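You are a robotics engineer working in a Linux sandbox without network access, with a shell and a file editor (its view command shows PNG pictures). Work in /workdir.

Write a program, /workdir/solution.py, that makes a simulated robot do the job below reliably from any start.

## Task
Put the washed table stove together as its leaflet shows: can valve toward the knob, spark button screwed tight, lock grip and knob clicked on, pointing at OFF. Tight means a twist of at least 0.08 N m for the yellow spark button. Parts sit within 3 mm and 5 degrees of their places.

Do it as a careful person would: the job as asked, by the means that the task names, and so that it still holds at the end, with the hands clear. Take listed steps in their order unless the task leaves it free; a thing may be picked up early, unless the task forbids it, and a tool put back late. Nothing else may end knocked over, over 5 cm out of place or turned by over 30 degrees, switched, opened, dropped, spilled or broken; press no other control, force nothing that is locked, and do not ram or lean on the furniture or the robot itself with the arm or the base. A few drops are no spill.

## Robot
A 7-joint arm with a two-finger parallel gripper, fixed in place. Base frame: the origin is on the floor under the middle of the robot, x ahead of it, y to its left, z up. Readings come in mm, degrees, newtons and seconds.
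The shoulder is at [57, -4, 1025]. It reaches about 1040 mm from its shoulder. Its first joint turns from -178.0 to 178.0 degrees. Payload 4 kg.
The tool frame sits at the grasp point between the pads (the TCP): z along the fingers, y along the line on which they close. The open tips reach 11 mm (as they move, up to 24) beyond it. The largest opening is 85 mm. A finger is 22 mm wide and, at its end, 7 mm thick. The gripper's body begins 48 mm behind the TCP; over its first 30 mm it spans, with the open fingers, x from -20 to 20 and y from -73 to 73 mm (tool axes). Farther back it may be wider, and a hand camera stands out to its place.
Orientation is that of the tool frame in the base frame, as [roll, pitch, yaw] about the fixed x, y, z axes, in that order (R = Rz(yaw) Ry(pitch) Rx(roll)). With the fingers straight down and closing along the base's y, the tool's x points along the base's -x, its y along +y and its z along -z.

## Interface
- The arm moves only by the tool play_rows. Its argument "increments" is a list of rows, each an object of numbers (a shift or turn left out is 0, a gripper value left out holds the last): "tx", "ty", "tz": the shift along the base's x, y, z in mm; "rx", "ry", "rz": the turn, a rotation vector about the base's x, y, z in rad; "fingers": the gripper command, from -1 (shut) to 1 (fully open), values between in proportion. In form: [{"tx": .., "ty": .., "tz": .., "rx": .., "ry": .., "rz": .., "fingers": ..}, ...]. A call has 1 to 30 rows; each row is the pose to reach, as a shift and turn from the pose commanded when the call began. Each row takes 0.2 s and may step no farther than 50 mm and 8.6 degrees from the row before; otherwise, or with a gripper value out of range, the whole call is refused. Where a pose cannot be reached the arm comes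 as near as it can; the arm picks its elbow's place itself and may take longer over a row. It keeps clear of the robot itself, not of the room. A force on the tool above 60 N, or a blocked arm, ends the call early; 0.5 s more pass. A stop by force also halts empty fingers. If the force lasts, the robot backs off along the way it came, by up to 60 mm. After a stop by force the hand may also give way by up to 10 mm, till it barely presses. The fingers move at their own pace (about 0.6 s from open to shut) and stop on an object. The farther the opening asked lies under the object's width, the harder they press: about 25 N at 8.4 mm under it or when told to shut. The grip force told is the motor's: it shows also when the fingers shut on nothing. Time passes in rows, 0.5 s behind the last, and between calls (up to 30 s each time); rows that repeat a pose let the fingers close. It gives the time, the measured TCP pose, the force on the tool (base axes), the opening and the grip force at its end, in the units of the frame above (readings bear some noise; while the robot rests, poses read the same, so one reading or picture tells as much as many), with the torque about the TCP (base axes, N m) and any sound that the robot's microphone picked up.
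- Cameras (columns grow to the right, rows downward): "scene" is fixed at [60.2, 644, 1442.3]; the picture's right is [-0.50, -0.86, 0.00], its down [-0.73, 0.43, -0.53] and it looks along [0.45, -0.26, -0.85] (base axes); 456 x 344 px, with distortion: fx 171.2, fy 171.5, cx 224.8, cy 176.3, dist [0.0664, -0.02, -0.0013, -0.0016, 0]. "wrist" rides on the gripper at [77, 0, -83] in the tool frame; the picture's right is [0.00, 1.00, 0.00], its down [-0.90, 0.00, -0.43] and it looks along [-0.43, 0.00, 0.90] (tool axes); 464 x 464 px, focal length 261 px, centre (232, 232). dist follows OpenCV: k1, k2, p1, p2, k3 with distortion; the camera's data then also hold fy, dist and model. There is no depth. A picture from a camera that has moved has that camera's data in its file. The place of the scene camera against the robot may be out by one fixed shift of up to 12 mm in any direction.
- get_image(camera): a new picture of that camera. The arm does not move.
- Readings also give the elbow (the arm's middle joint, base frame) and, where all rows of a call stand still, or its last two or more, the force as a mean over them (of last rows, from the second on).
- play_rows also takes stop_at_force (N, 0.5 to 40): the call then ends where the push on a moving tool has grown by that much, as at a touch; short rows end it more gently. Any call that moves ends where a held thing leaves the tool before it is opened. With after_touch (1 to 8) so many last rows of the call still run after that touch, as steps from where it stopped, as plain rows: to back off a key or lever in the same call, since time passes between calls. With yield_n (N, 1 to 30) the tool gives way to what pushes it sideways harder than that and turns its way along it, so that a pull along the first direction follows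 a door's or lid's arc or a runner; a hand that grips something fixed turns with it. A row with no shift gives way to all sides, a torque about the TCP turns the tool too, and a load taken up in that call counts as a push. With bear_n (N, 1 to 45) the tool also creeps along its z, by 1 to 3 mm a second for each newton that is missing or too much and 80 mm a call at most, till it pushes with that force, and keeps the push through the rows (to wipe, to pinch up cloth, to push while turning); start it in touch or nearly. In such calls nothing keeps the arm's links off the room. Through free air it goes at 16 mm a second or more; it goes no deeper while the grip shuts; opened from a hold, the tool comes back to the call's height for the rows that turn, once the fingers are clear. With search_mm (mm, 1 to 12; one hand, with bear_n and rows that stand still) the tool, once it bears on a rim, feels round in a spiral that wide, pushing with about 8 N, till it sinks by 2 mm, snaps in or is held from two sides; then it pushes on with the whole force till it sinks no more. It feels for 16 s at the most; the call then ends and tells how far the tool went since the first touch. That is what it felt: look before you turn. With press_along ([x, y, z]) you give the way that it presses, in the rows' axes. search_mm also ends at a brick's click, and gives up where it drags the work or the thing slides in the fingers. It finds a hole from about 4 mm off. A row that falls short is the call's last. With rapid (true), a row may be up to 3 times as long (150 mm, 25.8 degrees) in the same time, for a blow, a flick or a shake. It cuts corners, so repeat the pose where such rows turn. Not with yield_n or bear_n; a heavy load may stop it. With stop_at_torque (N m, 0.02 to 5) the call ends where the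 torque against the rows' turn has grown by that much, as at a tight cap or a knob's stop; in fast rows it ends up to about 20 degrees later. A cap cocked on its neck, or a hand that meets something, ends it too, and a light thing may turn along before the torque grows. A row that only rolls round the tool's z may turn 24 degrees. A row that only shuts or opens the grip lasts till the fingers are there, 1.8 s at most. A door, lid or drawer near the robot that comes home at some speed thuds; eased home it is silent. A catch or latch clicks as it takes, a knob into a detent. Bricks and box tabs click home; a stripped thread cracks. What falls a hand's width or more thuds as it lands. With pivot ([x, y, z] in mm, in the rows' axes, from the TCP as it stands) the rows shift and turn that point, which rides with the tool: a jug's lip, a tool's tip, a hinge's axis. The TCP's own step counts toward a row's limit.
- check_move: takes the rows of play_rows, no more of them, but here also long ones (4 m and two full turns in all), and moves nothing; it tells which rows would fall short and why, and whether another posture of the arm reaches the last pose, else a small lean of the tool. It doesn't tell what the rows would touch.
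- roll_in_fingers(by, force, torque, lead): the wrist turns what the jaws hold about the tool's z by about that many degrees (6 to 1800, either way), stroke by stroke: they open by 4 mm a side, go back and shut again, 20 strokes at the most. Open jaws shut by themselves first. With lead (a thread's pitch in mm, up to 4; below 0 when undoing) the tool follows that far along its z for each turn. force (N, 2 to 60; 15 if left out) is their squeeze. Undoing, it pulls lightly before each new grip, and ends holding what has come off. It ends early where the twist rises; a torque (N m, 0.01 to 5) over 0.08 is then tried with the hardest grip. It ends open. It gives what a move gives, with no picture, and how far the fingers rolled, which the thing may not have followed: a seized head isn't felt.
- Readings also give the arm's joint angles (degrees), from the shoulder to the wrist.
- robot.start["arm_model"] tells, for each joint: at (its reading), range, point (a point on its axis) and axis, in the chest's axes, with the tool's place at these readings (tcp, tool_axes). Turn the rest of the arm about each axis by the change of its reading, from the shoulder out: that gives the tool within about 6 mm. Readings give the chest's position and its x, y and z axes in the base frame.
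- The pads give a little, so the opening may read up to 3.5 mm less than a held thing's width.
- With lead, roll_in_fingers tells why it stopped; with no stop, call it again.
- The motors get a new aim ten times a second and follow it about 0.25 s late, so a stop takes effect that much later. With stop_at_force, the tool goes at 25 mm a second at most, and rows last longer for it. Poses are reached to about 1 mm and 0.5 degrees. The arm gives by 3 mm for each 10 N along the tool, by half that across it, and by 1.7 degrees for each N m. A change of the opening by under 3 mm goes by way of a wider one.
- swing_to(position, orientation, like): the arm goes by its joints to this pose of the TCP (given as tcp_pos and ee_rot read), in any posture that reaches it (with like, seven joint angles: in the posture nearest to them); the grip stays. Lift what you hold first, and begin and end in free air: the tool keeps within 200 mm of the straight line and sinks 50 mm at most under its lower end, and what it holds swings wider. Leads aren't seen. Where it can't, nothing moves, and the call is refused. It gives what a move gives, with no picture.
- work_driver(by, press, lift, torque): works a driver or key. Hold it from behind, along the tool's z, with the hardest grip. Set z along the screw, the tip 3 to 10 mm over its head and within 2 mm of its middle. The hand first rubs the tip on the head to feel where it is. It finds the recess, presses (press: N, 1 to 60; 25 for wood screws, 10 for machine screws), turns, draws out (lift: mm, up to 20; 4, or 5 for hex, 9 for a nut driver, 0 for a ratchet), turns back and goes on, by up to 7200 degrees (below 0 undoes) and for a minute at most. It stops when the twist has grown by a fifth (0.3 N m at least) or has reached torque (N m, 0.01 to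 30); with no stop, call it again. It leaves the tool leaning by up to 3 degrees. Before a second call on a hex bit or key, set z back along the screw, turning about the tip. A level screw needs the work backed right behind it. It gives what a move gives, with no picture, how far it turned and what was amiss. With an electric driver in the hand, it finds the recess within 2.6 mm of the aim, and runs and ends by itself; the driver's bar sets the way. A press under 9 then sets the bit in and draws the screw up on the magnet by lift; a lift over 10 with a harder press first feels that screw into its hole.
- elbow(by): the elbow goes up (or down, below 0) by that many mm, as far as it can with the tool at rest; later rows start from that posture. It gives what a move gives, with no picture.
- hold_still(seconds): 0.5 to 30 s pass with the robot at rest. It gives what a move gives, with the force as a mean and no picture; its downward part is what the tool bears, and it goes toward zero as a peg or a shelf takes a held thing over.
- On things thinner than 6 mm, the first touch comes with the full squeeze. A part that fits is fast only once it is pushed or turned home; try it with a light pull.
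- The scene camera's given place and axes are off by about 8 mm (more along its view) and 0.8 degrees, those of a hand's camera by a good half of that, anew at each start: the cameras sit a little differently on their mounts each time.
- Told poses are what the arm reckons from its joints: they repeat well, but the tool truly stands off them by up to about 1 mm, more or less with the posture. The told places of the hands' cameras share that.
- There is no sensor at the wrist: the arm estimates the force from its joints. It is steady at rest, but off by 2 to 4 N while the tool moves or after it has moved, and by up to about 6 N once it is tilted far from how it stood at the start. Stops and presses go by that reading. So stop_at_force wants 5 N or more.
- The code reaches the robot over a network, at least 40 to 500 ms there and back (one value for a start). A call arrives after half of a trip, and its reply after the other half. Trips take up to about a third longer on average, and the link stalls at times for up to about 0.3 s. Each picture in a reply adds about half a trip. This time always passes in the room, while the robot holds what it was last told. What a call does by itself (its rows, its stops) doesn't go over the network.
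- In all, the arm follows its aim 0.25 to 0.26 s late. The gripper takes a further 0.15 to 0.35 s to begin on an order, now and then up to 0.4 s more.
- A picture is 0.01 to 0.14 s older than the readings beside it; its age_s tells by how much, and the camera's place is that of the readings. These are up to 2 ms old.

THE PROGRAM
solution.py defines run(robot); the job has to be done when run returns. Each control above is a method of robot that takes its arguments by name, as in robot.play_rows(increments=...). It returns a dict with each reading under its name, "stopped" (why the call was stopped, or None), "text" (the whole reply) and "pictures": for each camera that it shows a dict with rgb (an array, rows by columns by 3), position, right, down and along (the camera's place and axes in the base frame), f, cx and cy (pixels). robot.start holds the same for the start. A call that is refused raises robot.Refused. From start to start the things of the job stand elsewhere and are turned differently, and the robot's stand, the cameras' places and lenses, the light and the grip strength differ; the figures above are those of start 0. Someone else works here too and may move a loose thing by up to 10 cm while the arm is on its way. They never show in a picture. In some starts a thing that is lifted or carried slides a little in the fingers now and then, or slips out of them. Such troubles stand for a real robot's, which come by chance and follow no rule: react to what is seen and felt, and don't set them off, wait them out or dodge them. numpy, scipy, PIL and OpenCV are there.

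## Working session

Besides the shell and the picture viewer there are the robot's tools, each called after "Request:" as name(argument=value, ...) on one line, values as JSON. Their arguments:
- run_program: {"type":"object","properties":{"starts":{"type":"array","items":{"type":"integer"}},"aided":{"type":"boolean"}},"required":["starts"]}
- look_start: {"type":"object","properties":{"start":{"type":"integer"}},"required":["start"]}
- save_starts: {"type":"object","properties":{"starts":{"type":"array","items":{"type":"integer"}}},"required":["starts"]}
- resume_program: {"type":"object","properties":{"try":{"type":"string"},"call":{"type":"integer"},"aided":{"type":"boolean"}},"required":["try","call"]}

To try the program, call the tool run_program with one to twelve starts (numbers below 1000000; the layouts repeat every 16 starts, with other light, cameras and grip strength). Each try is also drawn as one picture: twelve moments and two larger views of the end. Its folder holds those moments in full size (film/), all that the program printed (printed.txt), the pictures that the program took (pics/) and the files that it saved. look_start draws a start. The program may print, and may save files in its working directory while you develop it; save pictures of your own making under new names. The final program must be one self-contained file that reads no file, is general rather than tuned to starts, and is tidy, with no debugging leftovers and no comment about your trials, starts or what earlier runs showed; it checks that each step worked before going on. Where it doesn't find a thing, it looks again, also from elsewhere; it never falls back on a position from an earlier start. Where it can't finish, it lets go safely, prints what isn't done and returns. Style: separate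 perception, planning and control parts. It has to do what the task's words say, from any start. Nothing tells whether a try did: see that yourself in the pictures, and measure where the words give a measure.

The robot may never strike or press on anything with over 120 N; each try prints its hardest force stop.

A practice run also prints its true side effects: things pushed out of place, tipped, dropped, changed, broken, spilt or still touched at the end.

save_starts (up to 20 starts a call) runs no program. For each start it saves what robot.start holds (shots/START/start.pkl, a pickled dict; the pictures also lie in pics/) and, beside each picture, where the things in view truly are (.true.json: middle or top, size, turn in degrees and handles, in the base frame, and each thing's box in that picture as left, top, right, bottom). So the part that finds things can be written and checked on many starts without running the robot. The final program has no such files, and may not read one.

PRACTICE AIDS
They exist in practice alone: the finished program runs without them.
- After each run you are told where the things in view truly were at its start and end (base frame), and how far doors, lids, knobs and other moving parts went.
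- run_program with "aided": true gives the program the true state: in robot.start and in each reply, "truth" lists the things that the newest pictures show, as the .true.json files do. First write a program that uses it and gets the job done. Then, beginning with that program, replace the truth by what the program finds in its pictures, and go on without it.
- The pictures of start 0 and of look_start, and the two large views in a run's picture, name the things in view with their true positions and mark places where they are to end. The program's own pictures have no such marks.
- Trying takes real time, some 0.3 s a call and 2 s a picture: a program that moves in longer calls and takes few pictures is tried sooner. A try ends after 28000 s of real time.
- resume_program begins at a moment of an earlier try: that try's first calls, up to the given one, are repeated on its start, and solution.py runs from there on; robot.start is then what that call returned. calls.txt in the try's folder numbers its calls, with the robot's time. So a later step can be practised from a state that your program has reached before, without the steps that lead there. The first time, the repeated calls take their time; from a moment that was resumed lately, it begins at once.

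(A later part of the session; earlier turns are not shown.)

```bash
cd /workdir && cat src/c_see.py
```

```text
# ======================================================================================
# Perception
# ======================================================================================

HUES = {"red": (358, 12, 0.42), "orange": (22, 11, 0.38), "yellow": (47, 13, 0.35), "green": (135, 40, 0.3),
        "blue": (216, 18, 0.5)}


def ramp(value, zero, one):
    return np.clip((value - zero) / (one - zero), 0, 1)


class View:
    """One picture, with the pose and the opening that the hand had when it was taken."""

    def __init__(self, picture, tool, opening):
        self.colour = np.asarray(picture["rgb"], np.float32)
        if "dist" in picture:
            lens = np.array([[picture["f"], 0, picture["cx"]], [0, picture["f"], picture["cy"]], [0, 0, 1]])
            self.colour = cv2.undistort(self.colour, lens, np.array(picture["dist"]))
        self.told = np.eye(4)
        self.told[:3] = np.c_[picture["right"], picture["down"], picture["along"], picture["position"]]
        self.told[:3, :3] = Rotation.from_matrix(self.told[:3, :3]).as_matrix()
        self.focal, self.centre = picture["f"], np.array([picture["cx"], picture["cy"]]) - 0.5
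        self.tool, self.hand, self.camera = tool, hand_shape(opening), self.told
        self.load, self.cache = [], {}

    def pixels(self, points):
        """Where points, given in the camera's frame, show."""
        return points[..., :2] / np.maximum(points[..., 2:], 1.0) * self.focal + self.centre

    def inside(self, pixels, border=3):
        size = np.array(self.colour.shape[1::-1])
        return ((pixels > border) & (pixels < size - 1 - border)).all(axis=-1)

    def project(self, points):
        return self.pixels(carry(inverse(self.camera), points))

    def silhouette(self, shape, pose):
        mask = np.zeros(self.colour.shape[:2], np.uint8)
        for corners in shape.corners:
            ahead = carry(inverse(self.camera) @ pose, corners)
            if ahead[:, 2].max() > 15:
                ahead[:, 2] = np.maximum(ahead[:, 2], 15)
                cv2.fillConvexPoly(mask, cv2.convexHull(np.rint(self.pixels(ahead)).astype(np.int32)), 1)
        return mask

    def open_area(self):
        """The pixels that show neither the hand nor its load."""
        if "open" not in self.cache:
            masks = [self.silhouette(shape, pose) for shape, pose in [(self.hand, self.tool)] + self.load]
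            self.cache["open"] = 1 - cv2.dilate(np.max(masks, axis=0), np.ones((11, 11), np.uint8))
        return self.cache["open"].astype(np.float32)

    def tint(self, name):
        """For each pixel, from 0 to 1, how well it has the colour, whatever the cast of the picture."""
        if "hsv" not in self.cache:
            colour, gain = cv2.GaussianBlur(self.colour, (0, 0), 0.6), np.ones(3, np.float32)
            some = colour[::4, ::4].reshape(-1, 3)
            for widest in (0.3, 0.12):
                top = (some * gain).max(axis=1)
                greys = some[(np.ptp(some * gain, axis=1) < widest * top) & (top > 50) & (top < 240)]
                if len(greys) > 200:
                    gain = np.median(greys.mean(axis=1, keepdims=True) / greys, axis=0)
            hue, saturation, value = cv2.split(cv2.cvtColor(np.minimum(colour * gain, 255), cv2.COLOR_RGB2HSV))
            self.cache["hsv"] = hue, saturation * value / (value + 8), value
        if name not in self.cache:
            hue, saturation, value = self.cache["hsv"]
            if name == "black":
                tint = ramp(value, 95, 65) * ramp(saturation, 0.45, 0.3)
            elif name == "grey":
                tint = ramp(value, 45, 65) * ramp(saturation, 0.26, 0.16)
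            else:
                middle, width, least = HUES[name]
                tint = ramp(np.abs(wrap(hue - middle)), width + 4, width - 2) * ramp(saturation, least - 0.1, least)
            self.cache[name] = tint.astype(np.float32)
        return self.cache[name]

    def bare(self):
        """The pixels that are pale and smooth like a bare table."""
        self.tint("grey")
        _, saturation, value = self.cache["hsv"]
        value = cv2.GaussianBlur(value, (0, 0), 1.0)
        smooth = cv2.morphologyEx(value, cv2.MORPH_GRADIENT, np.ones((3, 3))) < 9 + 0.04 * value
        return cv2.erode(np.float32(smooth & (saturation < 0.45) & (value > 55)), np.ones((7, 7)))


def sample(image, pixels):
    pixels = pixels.astype(np.float32)
    return cv2.remap(image, pixels[..., 0], pixels[..., 1], cv2.INTER_LINEAR, borderMode=cv2.BORDER_REPLICATE)


class Trace:
    """The visible edges of a shape laid over a picture, with the picture's contrast across each of them."""
    STEP = 0.5

    def __init__(self, view, camera, shape, pose, hiders, reach):
        self.view, self.reach = view, reach
        seen = inverse(camera) @ pose
        eye = inverse(seen)[:3, 3]
        points, tangents = shape.edges_from(eye)
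        ahead = carry(seen, points)
        pixels = view.pixels(ahead)
        along = view.pixels(carry(seen, points + tangents)) - pixels
        keep = view.inside(pixels) & (ahead[:, 2] > 30)
        keep &= np.linalg.norm(along, axis=1) * ahead[:, 2] > 0.25 * view.focal
        keep[keep] = ~shape.hides(eye, points[keep])
        for other, place, grown in [(view.hand, view.tool, 2.5)] + [(s, p, 1.0) for s, p in hiders]:
            back = inverse(place)
            keep[keep] = ~other.hides(carry(back, camera[:3, 3]), carry(back @ pose, points[keep]), grown)
        self.keep, self.points, self.tangents, self.pixels = keep, points[keep], tangents[keep], pixels[keep]
        self.pixel_steps = ahead[keep, 2, None, None] / view.focal * seen[:2, :3]
        self.slack = np.maximum(0.8, 0.6 * view.focal / ahead[keep, 2])
        along = unit(along[keep])
        self.normals = np.c_[-along[:, 1], along[:, 0]]
        self.steps = np.arange(-reach, reach + 0.1, self.STEP)
        self.contrast = self.slope = np.zeros((len(self.points), len(self.steps)), np.float32)
        if len(self.points):
            self.measure(along)

    def measure(self, along):
        wide = np.arange(-self.reach - 0.5, self.reach + 0.6, self.STEP)
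        line = self.pixels[:, None] + wide[None, :, None] * self.normals[:, None]
        colour = sum(sample(self.view.colour, line + k * along[:, None]) for k in (-1.5, -0.5, 0.5, 1.5)) / 4
        self.contrast = np.linalg.norm(colour[:, 2:] - colour[:, :-2], axis=2) / np.sqrt(3)
        self.slope = np.linalg.norm(colour[:, 2:] ** 2 - colour[:, :-2] ** 2, axis=2)

    def offsets(self, seen, points=None):
        """How far each edge point moves across its edge if the shape is seen at another pose."""
        pixels = self.view.pixels(carry(seen, self.points if points is None else points))
        return ((pixels - self.pixels) * self.normals).sum(axis=1)

    def best_shift(self):
        """The offsets of the edge points under the shift in the picture that lays them best on its edges."""
        span = np.arange(1 - self.reach, self.reach - 0.9, self.STEP if self.reach < 10 else 1.0)
        shifts = np.stack(np.meshgrid(span, span), axis=-1).reshape(-1, 2)
        shifts = shifts[np.linalg.norm(shifts, axis=1) <= self.reach - 1]
        offsets = self.normals @ shifts.T
        columns = np.rint((offsets + self.reach) / self.STEP).astype(int)
        score = np.take_along_axis(self.contrast / (self.contrast + 12), columns, axis=1).sum(axis=0)
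        return offsets[:, np.argmax(score * (1 - 0.1 * (shifts ** 2).sum(axis=1) / self.reach ** 2))]

    def peaks(self, expected, blur):
        """For each edge point the likeliest edge of the picture near its expected offset, and a weight."""
        c, rows = self.contrast, np.arange(len(self.contrast))
        peak = (c[:, 1:-1] >= c[:, :-2]) & (c[:, 1:-1] > c[:, 2:])
        strength = peak * c[:, 1:-1] ** 2 / (c[:, 1:-1] ** 2 + 6.0 ** 2)
        best = np.argmax(strength * np.exp(-0.5 * ((self.steps[1:-1] - expected[:, None]) / blur) ** 2), axis=1)
        left, middle, right = (self.slope[rows, best + k] for k in range(3))
        fine = np.clip(0.5 * (right - left) / np.maximum(2 * middle - left - right, 1e-3), -1.0, 1.0)
        return self.steps[best + 1] + fine * self.STEP, strength[rows, best]

    def imprint(self):
        """A shape of the edge points that the picture bears out, each moved to just where it shows them."""
        offsets, strength = self.peaks(np.zeros(len(self.points)), 1.5)
        points = self.points + np.einsum("n,ni,nij->nj", offsets, self.normals, self.pixel_steps)
        shape, clear = Shape(), (strength > 0.4) & (np.abs(offsets) < 2.8)
        shape.points, shape.tangents = points[clear], self.tangents[clear]
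        return shape


def fit_edges(sights, place, spread, reach, guess=None):
    """Finds the numbers, each with its expected spread, that lay shapes on the edges in pictures.

    sights lists (view, shape, hiders); place(numbers) gives (camera, pose of the shape) for each of them;
    reach is how many pixels the first guess may be off. Returns the numbers, their covariance and, for
    each sight, how many edge points are in view and how many of them lie on an edge.
    """
    spread = np.asarray(spread, float)
    numbers, free = np.zeros(len(spread)) if guess is None else np.array(guess), np.flatnonzero(spread)
    for blur in (None, 1.5, 0.8)[0 if reach else 1:]:
        traces = [Trace(view, camera, shape, pose, hiders, 3.5 if blur else reach + 2)
                  for (view, shape, hiders), (camera, pose) in zip(sights, place(numbers))]
        slopes = np.array([np.concatenate([trace.offsets(inverse(camera) @ pose) for trace, (camera, pose)
                                           in zip(traces, place(numbers + 0.01 * step))]) / 0.01
                           for step in np.eye(len(spread))[free]]).T
        cuts = np.cumsum([len(trace.points) for trace in traces])[:-1]
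        expected = np.zeros(len(slopes)) if blur else np.concatenate([trace.best_shift() for trace in traces])
        width = blur or 2.0
        for _ in range(5):
            found = [trace.peaks(part, width) for trace, part in zip(traces, np.split(expected, cuts))]
            offsets, strength = (np.concatenate(column) for column in zip(*found))
            weight = strength / (1 + ((offsets - expected) / (0.7 * width)) ** 2) ** 2
            covariance = np.linalg.inv(slopes.T @ (slopes * weight[:, None]) + np.diag(spread[free] ** -2))
            step = covariance @ (slopes.T @ (weight * offsets) - numbers[free] / spread[free] ** 2)
            expected = slopes @ step
        numbers[free] += step
    slack = np.concatenate([trace.slack for trace in traces])
    on_edge = np.split(strength * (np.abs(offsets - expected) < slack), cuts)
    return numbers, covariance, np.array([(len(part), part.sum()) for part in on_edge])
```

```bash
cd /workdir && cat src/d_find.py
```

```text
class Chart:
    """What several pictures agree on in level layers over a rectangle of the table: edges and colours."""
    CELL, LAYER = 3.0, 3.0

    def __init__(self, views, frame, half_x, half_y):
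        self.views, self.layers = views, {}
        self.size = np.array([int(2 * half_x / self.CELL), int(2 * half_y / self.CELL)])
        self.corner = frame @ shift(-half_x, -half_y)

    def warp(self, view, image, level, fineness, border=cv2.BORDER_CONSTANT):
        """The image of a view, laid on a layer with so many samples along a cell."""
        seen, step = inverse(view.camera) @ self.corner @ shift(z=level * self.LAYER), self.CELL / fineness
        seen = seen @ shift((step - self.CELL) / 2, (step - self.CELL) / 2)
        lens = np.array([[view.focal, 0, view.centre[0]], [0, view.focal, view.centre[1]], [0, 0, 1]])
        return cv2.warpPerspective(image, lens @ (seen[:3, [0, 1, 3]] * [step, step, 1]), tuple(self.size * fineness),
                                   flags=cv2.INTER_LINEAR | cv2.WARP_INVERSE_MAP, borderMode=border)

    def weights(self, level):
        """How much each view counts in each cell: the more, the finer it shows the cell."""
        if ("weights", level) not in self.layers:
            columns, rows = np.meshgrid(*(np.arange(count, dtype=np.float32) * self.CELL for count in self.size))
            weights = []
            for view in self.views:
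                seen = (inverse(view.camera) @ self.corner @ shift(z=level * self.LAYER)).astype(np.float32)
                x, y, z = inverse(seen)[:3, 3].astype(np.float32)
                ahead = seen[2, 0] * columns + seen[2, 1] * rows + seen[2, 3] > 30
                steepness = z * z / ((columns - x) ** 2 + (rows - y) ** 2 + z * z)
                weights.append(self.warp(view, view.open_area(), level, 1) * ahead * steepness ** 1.5)
            total = sum(weights) + 0.15
            self.layers["weights", level] = [weight / total for weight in weights]
        return self.layers["weights", level]

    def edges(self, level):
        """The strength of edges times the cosine and the sine of twice the angle of their normals."""
        if ("edges", level) not in self.layers:
            total = np.zeros((2, *self.size[::-1]), np.float32)
            for view, weight in zip(self.views, self.weights(level // 4 * 4 + 2)):
                rows, columns = np.flatnonzero(weight.any(axis=1)), np.flatnonzero(weight.any(axis=0))
                if not len(rows):
                    continue
                rows, columns = slice(rows[0], rows[-1] + 1), slice(columns[0], columns[-1] + 1)
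                image = self.warp(view, view.colour, level, 2, cv2.BORDER_REPLICATE)
                image = image[2 * rows.start:2 * rows.stop, 2 * columns.start:2 * columns.stop]
                dx, dy = (cv2.Sobel(image, -1, 1 - k, k, scale=1 / 8) for k in (0, 1))
                xx, yy, xy = (cv2.transform(a * b, np.full((1, 3), 1 / 3)) for a, b in ((dx, dx), (dy, dy), (dx, dy)))
                strength = xx + yy + 5.0 ** 2
                for layer, part in zip(total, (xx - yy, 2 * xy)):
                    small = cv2.resize(part / strength, weight[rows, columns].shape[::-1], interpolation=cv2.INTER_AREA)
                    layer[rows, columns] += small * weight[rows, columns]
            self.layers["edges", level] = total
        return self.layers["edges", level]

    def tint(self, name, level):
        if (name, level) not in self.layers:
            self.layers[name, level] = sum(self.warp(view, view.tint(name), level, 1) * weight
                                           for view, weight in zip(self.views, self.weights(level // 4 * 4 + 2)))
        return self.layers[name, level]

    def gather(self, terms):
        """For each cell the sum of weight times layer at so far from the cell, over (layer, offset, weight)."""
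        total = np.zeros(self.size[::-1], np.float32)
        width, height = self.size
        for layer, (x, y), weight in terms:
            x, y = int(round(x / self.CELL)), int(round(y / self.CELL))
            if abs(x) < width and abs(y) < height:
                part = total[max(-y, 0):height - max(y, 0), max(-x, 0):width - max(x, 0)]
                cv2.scaleAdd(layer[max(y, 0):height + min(y, 0), max(x, 0):width + min(x, 0)], float(weight), part, part)
        return total

    @staticmethod
    def template(kind, rest):
        """Edge points of a resting thing, their directions and how well they show from above."""
        eyes = carry(inverse(rest), np.r_[circle(170, 350, 6), [[0, 0, 350]]])
        points, tangents = kind.shape.edges_from(eyes[-1])
        shown = np.mean([~kind.shape.hides(eye, points) for eye in eyes], axis=0)
        points, tangents = carry(rest, points), tangents @ rest[:3, :3].T
        chosen = np.flatnonzero((shown > 0.3) & (np.abs(tangents[:, 2]) < 0.85))
        chosen = chosen[np.linspace(0, len(chosen) - 1, min(len(chosen), 150)).astype(int)]
        directions = np.arctan2(tangents[chosen, 1], tangents[chosen, 0])
        alike = np.cos(directions[:, None] - directions) ** 8 @ shown[chosen]
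        weights = shown[chosen] / alike
        return points[chosen], directions, weights / weights.sum()

    def search(self, kind, rest, count):
        """The likeliest places of a kind of thing in this rest, as (score, pose)."""
        points, directions, weights = self.template(kind, rest)
        marks = carry(rest, kind.marks[:12])
        period = kind.period if tilt_of(rest) < 1 else 360
        steps = max(1, int(np.radians(period) * np.linalg.norm(points[:, :2], axis=1).max() / 4))
        best, best_yaw = np.zeros((2, *self.size[::-1]), np.float32)
        for yaw in np.arange(steps) * period / steps:
            terms = []
            for point, direction, weight in zip(carry(turn(z=yaw), points), directions + np.radians(yaw), weights):
                cosine, sine = self.edges(int(round(point[2] / self.LAYER)))
                terms += [(cosine, point[:2], -weight * np.cos(2 * direction)),
                          (sine, point[:2], -weight * np.sin(2 * direction))]
            colour = self.gather((self.tint(kind.tint, int(mark[2] / self.LAYER) // 2 * 2 + 1), mark[:2], 1 / len(marks))
                                 for mark in carry(turn(z=yaw), marks))
            score = self.gather(terms) * np.minimum(colour / kind.cover, 1)
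            best_yaw[score > best], best = yaw, np.maximum(best, score)
        rows, columns = np.nonzero((best == ndimage.maximum_filter(best, 5)) & (best > 0.02))
        order = np.argsort(-best[rows, columns])[:count]
        return [(best[row, column], self.corner @ flat(column * self.CELL, row * self.CELL, 0, best_yaw[row, column]) @ rest)
                for row, column in zip(rows[order], columns[order])]


class Likeness(namedtuple("Likeness", "edges colour")):
    @property
    def strict(self):
        return self.edges * self.colour

    @property
    def mild(self):
        """The measure for a thing that is expected there: a near lamp or a shadow may take its colour."""
        return self.edges * (0.7 + 0.3 * self.colour)


def likeness(kind, pose, views, hiders, counts):
    """From 0 to 1, how well the edges in the views bear out a thing at this pose, and how well its colour does."""
    marks, colours = carry(pose, kind.marks), []
    for view in views:
        pixels = view.project(marks)
        shown = view.inside(pixels) & (sample(view.open_area(), pixels[None])[0] > 0.9)
        for shape, place in hiders:
            shown &= ~shape.hides(carry(inverse(place), view.camera[:3, 3]), carry(inverse(place), marks))
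        colours.extend(sample(view.tint(kind.tint), pixels[None])[0][shown])
    edges = counts[:, 1].sum() / (counts[:, 0].sum() + 10)
    return Likeness(edges, min(1.0, (np.sum(colours) / kind.cover + 1) / (len(colours) + 1)))


def settle(kind, pose, views, hiders, reach, spread=(4, 4, 0, 0, 0, 6)):
    """Fits a thing near this pose, its middle shifted and turned by about spread; returns its pose and its likeness."""
    spread, middle = np.array(spread, float), shift(*carry(pose, kind.middle))
    if not kind.period and tilt_of(pose) < 10:
        spread[5] = 0

    def moved(numbers):
        return middle @ twist(numbers) @ inverse(middle) @ pose

    numbers, _, counts = fit_edges([(view, kind.shape, hiders + view.load) for view in views],
                                   lambda numbers: [(view.camera, moved(numbers)) for view in views], spread, reach)
    return moved(numbers), likeness(kind, moved(numbers), views, hiders, counts)


def pointed(pose, views):
    """The pose of the knob, turned so that its x lies along the white pointer."""
    spokes = np.stack([circle(radius, 18.5, 120) for radius in (6, 8, 10, 12, 14)])
    light = sum(sample(view.colour.min(axis=2), view.project(carry(pose, spokes))).mean(axis=0) for view in views)
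    ridge = light - np.maximum(np.roll(light, 9), np.roll(light, -9))
    return pose @ turn(z=3.0 * ndimage.uniform_filter1d(ridge, 5, mode="wrap").argmax())


def best_views(views, point, count):
    """The views that show this point largest."""
    showing = []
    for view in views:
        pixel = view.project(point)
        if view.inside(pixel, 8) and view.open_area()[int(pixel[1]), int(pixel[0])]:
            showing.append((np.linalg.norm(view.camera[:3, 3] - point), len(showing), view))
    return [view for _, _, view in sorted(showing)[:count]]


def reddest_place(view, height):
    """Where on a level plane the view shows the most red within the size of the stove, or None."""
    chart = Chart([view], shift(z=height), 1100, 1100)
    red = cv2.blur(chart.tint("red", 0), (60, 60))
    row, column = np.unravel_index(red.argmax(), red.shape)
    return carry(chart.corner, [column * chart.CELL, row * chart.CELL, 0]) if red.max() > 0.12 else None


def find_case(view, near):
    """The pose of the stove's case in one view, on a table of only roughly known height, or None."""
    chart = Chart([view], shift(*near), 270, 270)
    found = [pair for level in range(-30, 31, 15) for pair in chart.search(CASE, shift(z=level), 1)]
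    for _, rough in sorted(found, key=lambda pair: -pair[0])[:3]:
        fits = [settle(CASE, rough @ flat(0, 0, z, yaw), [view], [], 6, (6, 6, 10, 0.6, 0.6, 2))
                for z in (-7, 0, 7) for yaw in (-1, 0, 1)]
        pose, like = max(fits, key=lambda fit: fit[1].strict)
        if like.strict > 0.55:
            return pose
    return None


def calibrate(views, case):
    """The camera's true place against its told one and the pose of the case, or None if the views disagree."""
    spread = [15, 15, 15, 0, 0, 2, 4, 4, 8, 0.6, 0.6, 0.6] + [0.3] * 3 * len(views)
    numbers, case = np.zeros(len(spread)), flat(*case[:3, 3], yaw_of(case))
    for count in range(1, len(views) + 1):
        def place(numbers):
            mount, pose = twist(numbers[6:12]), case @ twist(numbers[:6])
            return [(shift(*numbers[12 + 3 * k:15 + 3 * k]) @ view.told @ mount, pose)
                    for k, view in enumerate(views[:count])]

        for reach in (18, 4):
            numbers, _, counts = fit_edges([(view, CASE.shape, []) for view in views[:count]], place, spread, reach, numbers)
    if (counts[:, 1] < 0.5 * counts[:, 0]).any():
        return None
    return twist(numbers[6:12]), case @ twist(numbers[:6])


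class Thing:
    def __init__(self, kind, pose):
        self.kind, self.pose, self.fitted, self.lost = kind, pose, False, False

    @property
    def middle(self):
        return carry(self.pose, self.kind.middle)


class Load:
    """A thing in the hand: its pose in the tool frame, followed from the picture taken as it was gripped."""
    CREEP, SLIDE = (0.15, 0.03, 0.02, 0.05, 0.2, 0.05), (4, 0.3, 2, 0.5, 6, 0.5)

    def __init__(self, thing, touch, view):
        self.thing, self.held = thing, inverse(view.tool) @ thing.pose
        self.imprint = Trace(view, view.camera, thing.kind.shape, thing.pose, [], 3.5).imprint()
        sight = carry(self.held, thing.kind.middle) - (inverse(view.tool) @ view.camera)[:3, 3]
        self.pivot = shift(*touch) @ turn(y=np.degrees(np.arctan2(sight[0], sight[2])))

    def moved(self, held, numbers):
        """The pose after a slide and a swing about the pads; z is the line of sight, along which a picture tells least."""
        return self.pivot @ twist(numbers) @ inverse(self.pivot) @ held

    def fit(self, held, view, hiders, reach, spread):
        numbers, _, counts = fit_edges([(view, self.imprint, hiders)],
                                       lambda numbers: [(view.camera, view.tool @ self.moved(held, numbers))], spread, reach)
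        return counts[0, 1] / (counts[0, 0] + 10), self.moved(held, numbers)

    def follow(self, view, hiders):
        like, held = self.fit(self.held, view, hiders, 0, self.CREEP)
        rough = [self.fit(self.moved(self.held, (0, 0, 0, 0, swing, 0)), view, hiders, reach, self.SLIDE)[1]
                 for swing, reach in [(0, 6)] + [(swing, 25) for swing in range(-18, 19, 6) if like < 0.6]]
        far_like, far = max((self.fit(pose, view, hiders, 3, self.SLIDE) for pose in rough), key=lambda pair: pair[0])
        print("   slid", *(f"{twist_of(shift(*-self.pivot[:3, 3]) @ pose @ inverse(self.held) @ shift(*self.pivot[:3, 3]))} {k:.2f}" for pose, k in ((held, like), (far, far_like))))
        if far_like > max(like + 0.15, 0.4):
            self.held = far
        elif like > 0.3:
            self.held = held


class World:
    """Where the stove and the parts are, and what else stands on the table."""
    SLICE = 45.0

    def __init__(self, mount, case):
        self.mount, self.case, self.things = mount, Thing(CASE, case), []
        self.case.fitted, self.table = True, case[2, 3]
        self.corner, self.room, self.ground = np.eye(4), None, None
        self.load = None

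    def adopt(self, view):
        view.camera = view.told @ self.mount
        view.load = [(self.load.thing.kind.shape, view.tool @ self.load.held)] if self.load else []
        return view

    def all_but(self, *things):
        things += (self.load.thing,) if self.load else ()
        return [thing for thing in [self.case] + self.things if thing not in things and not thing.lost]

    def riders(self, thing):
        return [other for other in self.things if other.fitted] if thing is self.case else []

    def hiders(self, point, *without):
        return [(thing.kind.shape, thing.pose) for thing in self.all_but(*without)
                if np.linalg.norm((thing.middle - point)[:2]) < thing.kind.radius + 170]

    def on_table(self, x, y, yaw=0.0):
        return flat(x, y, self.table, yaw)

    def place(self, thing, pose):
        """Notes the new pose of a thing; what is fitted to the case goes with the case."""
        for rider in self.riders(thing):
            rider.pose = pose @ inverse(thing.pose) @ rider.pose
        thing.pose = pose

    def taken(self, kind, pose, *without):
        """Whether another thing is already where this one would be."""
        inner = carry(pose, kind.filling)
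        return any((shape.distance(carry(inverse(place), inner)) < 1.0).mean() > 0.15
                   for shape, place in self.hiders(carry(pose, kind.middle), *without))

    def candidates(self, kind, chart, rests, count, *without):
        """Places where the chart and its views bear out this kind of thing, as (merit, pose)."""
        found = sorted((pair for rest in rests for pair in chart.search(kind, rest, count)), key=lambda pair: -pair[0])
        for score, pose in found[:2 * count]:
            views = best_views(chart.views, carry(pose, kind.middle), 4)
            if score > 0.12 and views and not self.taken(kind, pose, *without):
                hiders = self.hiders(pose[:3, 3], *without)
                if kind is KNOB and tilt_of(pose) < 10:
                    pose = pointed(settle(kind, pose, views, hiders, 3)[0], views)
                pose, like = settle(kind, pose, views, hiders, 3)
                if like.strict > 0.42 and score * like.strict > kind.merit:
                    yield score * like.strict, pose

    def missing(self):
        return [kind for kind, count in LOOSE.items() if sum(thing.kind is kind for thing in self.things) < count]

    def take_stock(self, views):
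        """Finds the things that are still missing, the clearest first."""
        chart = Chart(views, self.case.pose @ shift(50, -50), 640, 360)
        found = [(merit, kind, pose) for kind in self.missing()
                 for merit, pose in self.candidates(kind, chart, kind.rests, LOOSE[kind] + 3)]
        for _, kind, pose in sorted(found, key=lambda entry: -entry[0]):
            if kind in self.missing() and not self.taken(kind, pose):
                self.things.append(Thing(kind, pose))

    def shown(self, thing, view, step=(0, 0, 0)):
        """How many edge points of a thing the view should show, or would after this step of the hand."""
        back = shift(*np.negative(step))
        hiders = [(shape, back @ pose) for shape, pose in self.hiders(thing.middle, thing)] + view.load
        return len(Trace(view, view.camera, thing.kind.shape, back @ thing.pose, hiders, 1).points)

    def refit(self, thing, views, reach=8, spread=(4, 4, 0, 0, 0, 4), trust=1.0):
        """Follows a thing that is about where it was; returns whether the views show it there."""
        pose, like = settle(thing.kind, thing.pose, views, self.hiders(thing.middle, thing), reach, spread)
        if like.mild > 0.45:
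            self.place(thing, blend(thing.pose, pose, trust))
        return like.mild > 0.45

    def recover(self, thing, views, near, span):
        """Searches the table round a point for a thing that has moved; returns whether it is found."""
        chart = Chart(views, self.on_table(*near[:2]), span + thing.kind.radius, span + thing.kind.radius)
        found = list(self.candidates(thing.kind, chart, thing.kind.rests, 4, thing, *self.riders(thing)))
        if found:
            self.place(thing, max(found, key=lambda pair: pair[0])[1])
            thing.lost = False
        return bool(found)

    def map_obstacles(self, views):
        """Marks, slice by slice above the table, what no view shows as bare table or as a known thing."""
        chart = Chart(views, self.case.pose @ shift(50, -50), 700, 450)
        bare = [view.bare() for view in views]
        known = [np.maximum(mask, cv2.dilate(np.float32(np.max([view.silhouette(thing.kind.shape, thing.pose)
                 for thing in self.all_but()], axis=0)), np.ones((15, 15)))) for view, mask in zip(views, bare)]

        def share(masks, height):
            level = int(height / chart.LAYER)
            weights = chart.weights(level)
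            seen = sum(weights)
            return sum(chart.warp(view, mask, level, 1) * weight
                       for view, mask, weight in zip(views, masks, weights)) / (seen + 1e-6), seen > 0.2

        labels = ndimage.label(ndimage.binary_opening(share(known, 0)[0] > 0.5, iterations=3))[0]
        large = np.flatnonzero(np.bincount(labels.ravel())[1:] * chart.CELL ** 2 > 250 ** 2) + 1
        filled = np.zeros(labels.shape, np.uint8)
        if len(large):
            cv2.fillConvexPoly(filled, cv2.convexHull(np.argwhere(np.isin(labels, large))[:, ::-1].astype(np.int32)), 1)
        filled, slices = filled > 0, []
        for height in self.SLICE * np.arange(1, 4):
            free, seen = share(known, height)
            filled = filled & (free < 0.25) & (seen | bool(slices))
            solid = ndimage.binary_opening(ndimage.binary_closing(filled, iterations=2), iterations=4)
            solid[0, 0] = True
            slices.append((ndimage.distance_transform_edt(~solid) - ndimage.distance_transform_edt(solid)) * chart.CELL)
        self.corner, self.room = chart.corner, np.array(slices)
        self.ground = ConvexHull(np.concatenate([carry(thing.pose, thing.kind.corners)[:, :2]
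                                                 for thing in self.all_but()])).equations

    def room_for(self, points):
        """How far the points keep from the obstacles; below zero if they reach into one."""
        x, y, z = carry(inverse(self.corner), points).T
        index = np.array([z / self.SLICE - 1, y / Chart.CELL, x / Chart.CELL]).astype(int)
        index = np.clip(index, 0, np.array(self.room.shape)[:, None] - 1)
        return np.maximum(self.room[tuple(index)], z - 200).min()
```

```bash
cd /workdir && cat src/e_arm.py src/f_plan.py
```

```text
# ======================================================================================
# Planning
# ======================================================================================

DOWN = turn(y=180)


def tool_pose(reading):
    pose = shift(*reading["tcp_pos"])
    pose[:3, :3] = Rotation.from_euler("xyz", reading["ee_rot"], degrees=True).as_matrix()
    return pose


class Arm:
    """The arm's kinematics with its elbow upright."""

    def __init__(self, start):
        model = start["arm_model"]
        points = np.array(model["point"]) @ np.array(start["chest axes"]) + start["chest position"]
        tcp = np.array(model["tcp"]) @ np.array(start["chest axes"]) + start["chest position"]
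        self.shoulder = np.r_[points[0, :2], points[1, 2]]
        self.upper, self.fore = np.linalg.norm(points[3] - points[1]), np.linalg.norm(points[5] - points[3])
        self.hand = np.linalg.norm(tcp - points[5])
        self.longest, self.shortest = self.upper + self.fore - 7, 262.0
        self.camera = inverse(tool_pose(start)) @ View(start["pictures"]["wrist"], tool_pose(start), 85).told

    def wrist(self, tool):
        return tool[:3, 3] - self.hand * tool[:3, 2] - self.shoulder

    def joints(self, tool):
        wrist = self.wrist(tool)
        cosine = (wrist @ wrist - self.upper ** 2 - self.fore ** 2) / (2 * self.upper * self.fore)
        elbow = np.arccos(np.clip(cosine, -1, 1))
        lift = np.arctan2(np.hypot(*wrist[:2]), wrist[2]) - np.arctan2(self.fore * np.sin(elbow),
                                                                       self.upper + self.fore * np.cos(elbow))
        base, lift, elbow = np.degrees([np.arctan2(wrist[1], wrist[0]), lift, elbow])
        rest = turn(y=-lift - elbow) @ turn(z=-base) @ tool @ turn(z=180)
        fifth, seventh = -np.degrees(np.arctan2([rest[1, 2], rest[2, 1]], [rest[0, 2], -rest[2, 0]]))
        return np.array([base, lift, 0.0, elbow, fifth, tilt_of(rest), seventh])

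    @staticmethod
    def orientation(joints):
        return (turn(z=joints[0]) @ turn(y=joints[1] + joints[3]) @ turn(z=-joints[4]) @ turn(y=joints[5])
                @ turn(z=180 - joints[6]))

    def strain(self, tool):
        """How near to its limits the arm is in this pose: 0 at ease, infinite out of reach."""
        length = np.linalg.norm(self.wrist(tool))
        if not self.shortest - 0.5 <= length <= self.longest + 0.5:
            return np.inf
        joints = self.joints(tool)
        room = np.array([(self.longest - length) / 35, (length - self.shortest) / 30, (125 - abs(joints[4])) / 40,
                         (joints[5] - 14) / 18, (113 - joints[5]) / 10, (168 - abs(joints[6])) / 30])
        return np.inf if room.min() < -0.03 else float((np.maximum(1 - room, 0) ** 2).sum())

    def within_reach(self, tool):
        """The pose, moved level toward or away from the shoulder as far as the arm's length demands."""
        wrist = self.wrist(tool)
        length = np.clip(np.linalg.norm(wrist), self.shortest + 2, self.longest - 2)
        level = np.sqrt(max(length ** 2 - wrist[2] ** 2, 1.0))
        return shift(*(unit(wrist[:2]) * level - wrist[:2])) @ tool

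    def bearing(self, point):
        return np.degrees(np.arctan2(*(point[:2] - self.shoulder[:2])[::-1]))

    def viewpoint(self, target, distance, side=0, roll=0, lean=25):
        """An easy pose that aims the hand's camera at a point, leaning sideways, rolled and leaning out by so much."""
        def aimed(lean):
            tool = turn(z=self.bearing(target)) @ turn(x=side) @ turn(y=-lean) @ turn(z=180 + roll) @ DOWN
            camera = tool @ self.camera
            return self.within_reach(shift(*(target - distance * camera[:3, 2] - camera[:3, 3])) @ tool)

        leans = sorted(range(0, 51, 5), key=lambda other: abs(other - lean + 2))
        return min(map(aimed, leans), key=lambda tool: round(self.strain(tool), 1))


def between(a, b, step=40.0, turn_step=7.5):
    """Poses on the straight way from a to b, without a."""
    count = max(1, int(np.ceil(max(gap(a, b) / step, angle_between(a, b) / turn_step))))
    return [blend(a, b, share) for share in np.arange(1, count + 1) / count]


def crossing(arm, start, goal, step):
    """Poses on the way from the start to the goal, with both, on which the wrist turns as its joints allow."""
    first, last = arm.joints(start), arm.joints(goal)
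    count = int(max(gap(start, goal) / step, np.abs(last - first).max() / 7)) + 1
    return [shift(*(start[:3, 3] * (1 - k) + goal[:3, 3] * k)) @ arm.orientation(first * (1 - k) + last * k)
            for k in np.arange(count + 1) / count]


def through(corners, step=42.0):
    """Rows along straight ways from each pose to the next, that come to rest at the last."""
    return [pose for a, b in zip(corners, corners[1:]) if gap(a, b) + angle_between(a, b) > 0.05
            for pose in between(a, b, step, 8.2)] + corners[-1:]


Grip = namedtuple("Grip", "tool touch width wide loose cost")
Grip.__doc__ = """The tool and the middle of its touch in the part's frame, the part's width there, the openings for
coming to the part and for leaving it, and how poor a grip it is."""
Seat = namedtuple("Seat", "host pose entry drops room cost", defaults=((0,), 4.0, 0.0))
Seat.__doc__ = """A part's pose in the frame of the thing that bears it, how far it sinks into that place, the heights
from which it may be let go where the fingers cannot follow it, and the most room that they can have there."""
Plan = namedtuple("Plan", "cost thing grip seat drop")


def pinches(point, headings, tilts, width, cost=0.0, wide=None, corner=0.0):
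    """Grips whose finger tips reach a point of the part. At heading 0 they close along the part's y.

    A tilted tip brings its lower corner to the point, if that is to lie so far off the tip's middle.
    """
    for heading, flip, tilt in itertools.product(headings, (0, 180), tilts):
        tips = flat(*point, heading + flip) @ DOWN @ turn(y=tilt) @ shift(x=corner * np.clip(tilt / 20, -1, 1))
        yield Grip(tips @ shift(z=-tip_reach(width)), np.add(point, (0, 0, 5)), width, wide or min(width + 18, 85),
                   min(width + 5, 85), cost + (tilt / 40) ** 2)


def spread_of(most, step=5):
    return range(-most, most + 1, step)


def grips_for(kind):
    all_round = range(0, 180, 15)
    if kind is PAN:
        yield from pinches((0, 0, PAN_FLOOR + 1.2), all_round, spread_of(45), 79, corner=8)
    elif kind is HEAD:
        yield from pinches((0, 0, 19), range(0, 180, 10), spread_of(65), 53.5)
    elif kind is CAP:
        yield from pinches((0, 0, 7.5), all_round, spread_of(35), 51.5, corner=8)
    elif kind is RING:
        for heading in range(0, 360, 15):
            for height, cost in ((15, 0.0), (18, 0.6)):
                point = carry(turn(z=heading), (0, 42, height))
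                yield from pinches(point, [heading], spread_of(30), 2.6, cost, wide=22)
    elif kind is SUPPORT:
        yield from pinches((11, 0, 28), [0], spread_of(50), 11.5)
    elif kind is CRADLE:
        for side, (height, cost) in itertools.product((-1, 1), ((8, 0.0), (12, 0.5))):
            yield from pinches((side * 28, 0, height), [0], spread_of(30), 76, cost)
            for end in (-32, 32):
                yield from pinches((side * 28, end, height), [0], spread_of(30), 12, cost + 0.5)
    elif kind is CAN:
        for heading, lean, height in itertools.product(range(0, 360, 15), (50, 55, 60, 65, 70), (70, 80)):
            for flip in (0, 180):
                tips = flat(0, 0, height, heading) @ DOWN @ turn(y=lean) @ turn(z=flip) @ shift(z=7)
                yield Grip(tips @ shift(z=-tip_reach(65)), np.array([0, 0, height]), 65, 85, 70, 0.03 * (height - 70))
    elif kind is COVER:
        yield from pinches((0, 0, 31), [90], spread_of(50), 12, corner=10)
        yield from pinches((0, 0, 32), [0], spread_of(50), 50, 0.7, corner=6)
    elif kind is BATTERY:
        yield from pinches((0, 0, 40), all_round, spread_of(40), 14, corner=6)
    elif kind is BUTTON:
        yield from pinches((0, 0, 14), all_round, [0], 27.6)
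    elif kind is LOCK:
        yield from pinches((0, 0, 8), all_round, spread_of(30), 19.6, corner=6)
    elif kind is KNOB:
        yield from pinches((0, 0, 4), all_round, spread_of(30), 34, corner=6)


def seats_for(kind, world):
    """The places where the leaflet has this kind of part, in all the turns that are as good as each other."""
    def host(wanted):
        return next(thing for thing in world.things if thing.kind is wanted)

    case, any_way = world.case, [turn(z=yaw) for yaw in range(0, 360, 15)]
    if kind is PAN:
        return [Seat(case, flat(*BURNER_AT, DECK, yaw), 16) for yaw in (0, 90, 180, 270)]
    if kind is HEAD:
        return [Seat(case, shift(*BURNER_AT, DECK) @ way, 16) for way in any_way]
    if kind is CAP:
        return [Seat(host(HEAD), shift(z=28) @ way, 6, room=0.5) for way in any_way]
    if kind is RING:
        return [Seat(host(PAN), shift(z=PAN_FLOOR) @ way, 6, (0, 2, 4), 0.5) for way in any_way]
    if kind is SUPPORT:
        return [Seat(host(PAN), turn(z=yaw) @ shift(67.0, 0, PAN_FLOOR), 12) for yaw in (45, 135, 225, 315)]
    if kind is CRADLE:
        return [Seat(case, flat(*BAY_AT, BAY_FLOOR, yaw), 55, (0, 4, 8, 12)) for yaw in (0, 180)]
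    if kind is CAN:
        lying_in_bay = shift(*BAY_AT, 45.1) @ turn(x=90) @ shift(z=-64.8)
        return [Seat(case, lying_in_bay @ way, 52, (0, 4, 7, 10), 1.0) for way in any_way]
    if kind is COVER:
        return [Seat(case, flat(*BAY_AT, LEDGE, yaw), 26) for yaw in (0, 180)]
    if kind is BATTERY:
        return [Seat(case, shift(*TUBE_AT, 30.5) @ way, 38, (0, 2, 4), 2.0) for way in any_way]
    if kind is BUTTON:
        return [Seat(case, shift(*TUBE_AT, 58.5) @ way, 23) for way in any_way]
    if kind is LOCK:
        return [Seat(case, shift(*LOCK_AT, 58.5) @ way, 12) for way in any_way]
    return [Seat(case, flat(*KNOB_AT, 58.5, -90), 12)]


def seated(seat, drop=0.0):
    """The pose of a part in its seat, or so far above it."""
    return shift(z=drop) @ (seat.host.pose @ seat.pose if seat.host else seat.pose)


class Planner:
    """Chooses grips and ways that the arm can reach and that keep clear of everything on the table."""

    def __init__(self, arm, world):
        self.arm, self.world, self.failed = arm, world, []

    @staticmethod
    def apart(shape, points, pose, things):
        """How far a shape, with these points on it, keeps from the things."""
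        least, placed = 50.0, carry(pose, points)
        for thing in things:
            near = placed[np.linalg.norm(placed - thing.middle, axis=1) < thing.kind.radius + least]
            if len(near):
                least = min(least, thing.kind.shape.distance(carry(inverse(thing.pose), near)).min(),
                            shape.distance(carry(inverse(pose) @ thing.pose, thing.kind.shape.points)).min())
        return least

    def clearance(self, tool, opening, things):
        return self.apart(*hand_bulk(round(opening)), tool, things)

    @staticmethod
    def risk(clearance, least, ample):
        return np.inf if clearance < least else 3 * max(0.0, (ample - clearance) / (ample - least)) ** 2

    def strain(self, tool, rise):
        return max(self.arm.strain(tool), self.arm.strain(shift(z=rise) @ tool))

    def pick_risk(self, thing, grip):
        tool, world = thing.pose @ grip.tool, self.world
        if carry(tool, hand_bulk(round(grip.width))[1])[:, 2].min() < world.table + 1.0:
            return np.inf
        room = world.room_for(carry(tool, hand_bulk(round(grip.wide))[1]))
        again = sum(gap(tool, other) < 15 and angle_between(tool, other) < 25 for other in self.failed)
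        return (self.risk(self.clearance(tool, grip.wide, [thing]), 0.2, 1.0) + 0.15 * max(0.0, 15 - room) + again
                + self.risk(self.clearance(tool, grip.wide, world.all_but(thing)), 1.0, 8.0))

    def place_risk(self, thing, plan):
        tool, others = seated(plan.seat, plan.drop) @ plan.grip.tool, self.world.all_but(thing)
        least = min(self.clearance(tool, opening, others) for opening in (plan.grip.width, plan.grip.loose))
        return self.risk(least, min(0.0, plan.seat.room - 1.5), plan.seat.room)

    def choose(self, thing, seats, most=9.0):
        """The cheapest way to grip a thing and bring it to one of the seats, or None. Dear checks come last."""
        def picked(plan):
            yield plan._replace(cost=plan.cost + self.pick_risk(thing, plan.grip))

        def reached(plan):
            for seat in seats:
                tool = seated(seat) @ plan.grip.tool
                key = (plan.grip.width, *np.rint(tool[:3] * [20, 20, 20, 0.5] + 0.123).ravel())
                if tool[2, 2] < -0.4 and key not in tried:
                    tried.add(key)
                    cost = plan.cost + seat.cost + self.strain(tool, seat.entry + 20)
                    yield from (plan._replace(cost=cost + 0.08 * drop, seat=seat, drop=drop) for drop in seat.drops)

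        def placed(plan):
            yield plan._replace(cost=plan.cost + self.place_risk(thing, plan))

        stages, order, tried = (picked, reached, placed), itertools.count(), set()
        heap = [(grip.cost + self.strain(tool, 50), next(order), 0, grip) for grip in grips_for(thing.kind)
                for tool in [thing.pose @ grip.tool] if tool[2, 2] < -0.3]
        heap = sorted((cost, k, 0, Plan(cost, thing, grip, None, 0)) for cost, k, _, grip in heap if cost < most)
        while heap:
            _, _, stage, plan = heapq.heappop(heap)
            if stage == len(stages):
                return plan
            for better in stages[stage](plan):
                if better.cost < most:
                    heapq.heappush(heap, (better.cost, next(order), stage + 1, better))
        return None

    def spare_spots(self, thing):
        """Free places on the table, those first where the arm is most at ease."""
        world, spots = self.world, []
        for x, y in itertools.product(range(-300, 401, 35), range(-250, 1, 25)):
            spot = world.on_table(*carry(world.case.pose, (x, y, 0))[:2], self.arm.bearing(thing.middle))
            around = carry(spot, circle(thing.kind.radius, 10, 24))
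            room = min(other.kind.shape.distance(carry(inverse(other.pose), np.r_[around, spot[None, :3, 3]])).min()
                       for other in world.all_but(thing))
            on_ground = (world.ground @ [*spot[:2, 3], 1]).max() < -0.5 * thing.kind.radius
            if on_ground and min(room, world.room_for(around)) > 8:
                far = abs(np.linalg.norm(spot[:2, 3] - self.arm.shoulder[:2]) - 500)
                spots.append((far / 100 + self.risk(room, 0, 70), len(spots), spot))
        return [spot for _, _, spot in sorted(spots)]

    def detour(self, thing, seats):
        """The cheapest way to stand a thing on the table so that a new grip can bring it to a seat, or None."""
        pose, stands, onward = thing.pose, [], {}
        for spot in self.spare_spots(thing)[:1]:
            for yaw in range(0, 360, 30):
                thing.pose, alike = spot @ turn(z=yaw), yaw % (thing.kind.period or 1)
                if alike not in onward:
                    onward[alike] = self.choose(thing, seats, 6.0)
                if onward[alike]:
                    stands.append(Seat(None, thing.pose, 0, cost=onward[alike].cost + 2.5))
        thing.pose = pose
        return self.choose(thing, stands, 14.0)

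    def next_move(self, kind):
        """The best plan that brings a part of this kind to its seat, or nearer to it; None if there is none."""
        world = self.world
        seats = seats_for(kind, world)
        if kind is SUPPORT:
            free = [seat for seat in seats if not any(thing.fitted and gap(thing.pose, seated(seat)) < 10
                                                      for thing in world.things)]
            seats = [max(free, key=lambda seat: np.linalg.norm(seated(seat)[:3, 3] - self.arm.shoulder))]
        things = [thing for thing in world.things if thing.kind is kind and not thing.fitted and not thing.lost]
        plans = [plan for plan in (self.choose(thing, seats) for thing in things) if plan]
        if min((plan.cost for plan in plans), default=np.inf) > 3.0:
            plans += [plan for plan in (self.detour(thing, seats) for thing in things) if plan]
        return min(plans, key=lambda plan: plan.cost, default=None)

    def bulk(self, opening):
        """Points on the hand and its load, in the tool frame."""
        points, load = hand_bulk(round(opening))[1], self.world.load
        return np.r_[points, carry(load.held, load.thing.kind.skin)] if load else points

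    def lift(self, tool, opening):
        """By how much the tool has to rise to be clear: with a load of what is near, else of all there is."""
        world, points = self.world, carry(tool, self.bulk(opening))
        lift = world.table + 25 - points[:, 2].min()
        for thing in world.all_but():
            corners = carry(thing.pose, thing.kind.corners)
            low = points[points[:, 2] < corners[:, 2].max() + 15]
            if world.load and len(low):
                outline = ConvexHull(corners[:, :2]).equations
                low = low[(low[:, :2] @ outline[:, :2].T + outline[:, 2]).max(axis=1) < 35]
            if len(low):
                lift = max(lift, corners[:, 2].max() + 15 - low[:, 2].min())
        return max(lift, 0.0)

    def above(self, tool, opening):
        return self.arm.within_reach(shift(z=self.lift(tool, opening)) @ tool)

    def route(self, start, goal, opening):
        """Rows from the start to the goal that pass over the things and the obstacles on the way."""
        step = 27.0 if self.world.load else 42.0
        level = crossing(self.arm, start, goal, step - 4)
        places = np.array([pose[:2, 3] for pose in level])
        apart, lifts = np.linalg.norm(places[:, None] - places, axis=2), np.zeros(len(level))
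        for _ in range(10):
            poses = [self.arm.within_reach(shift(z=lift) @ pose) for lift, pose in zip(lifts, level)]
            short = np.array([max(self.lift(pose, opening), 25 * (self.world.room_for(carry(pose, self.bulk(opening))) < 8))
                              for pose in poses])
            if short.max() < 2:
                break
            lifts = (lifts + short - 0.6 * np.maximum(apart - 15, 0)).max(axis=1)
        return through([start] + poses + [goal], step + 6)
```

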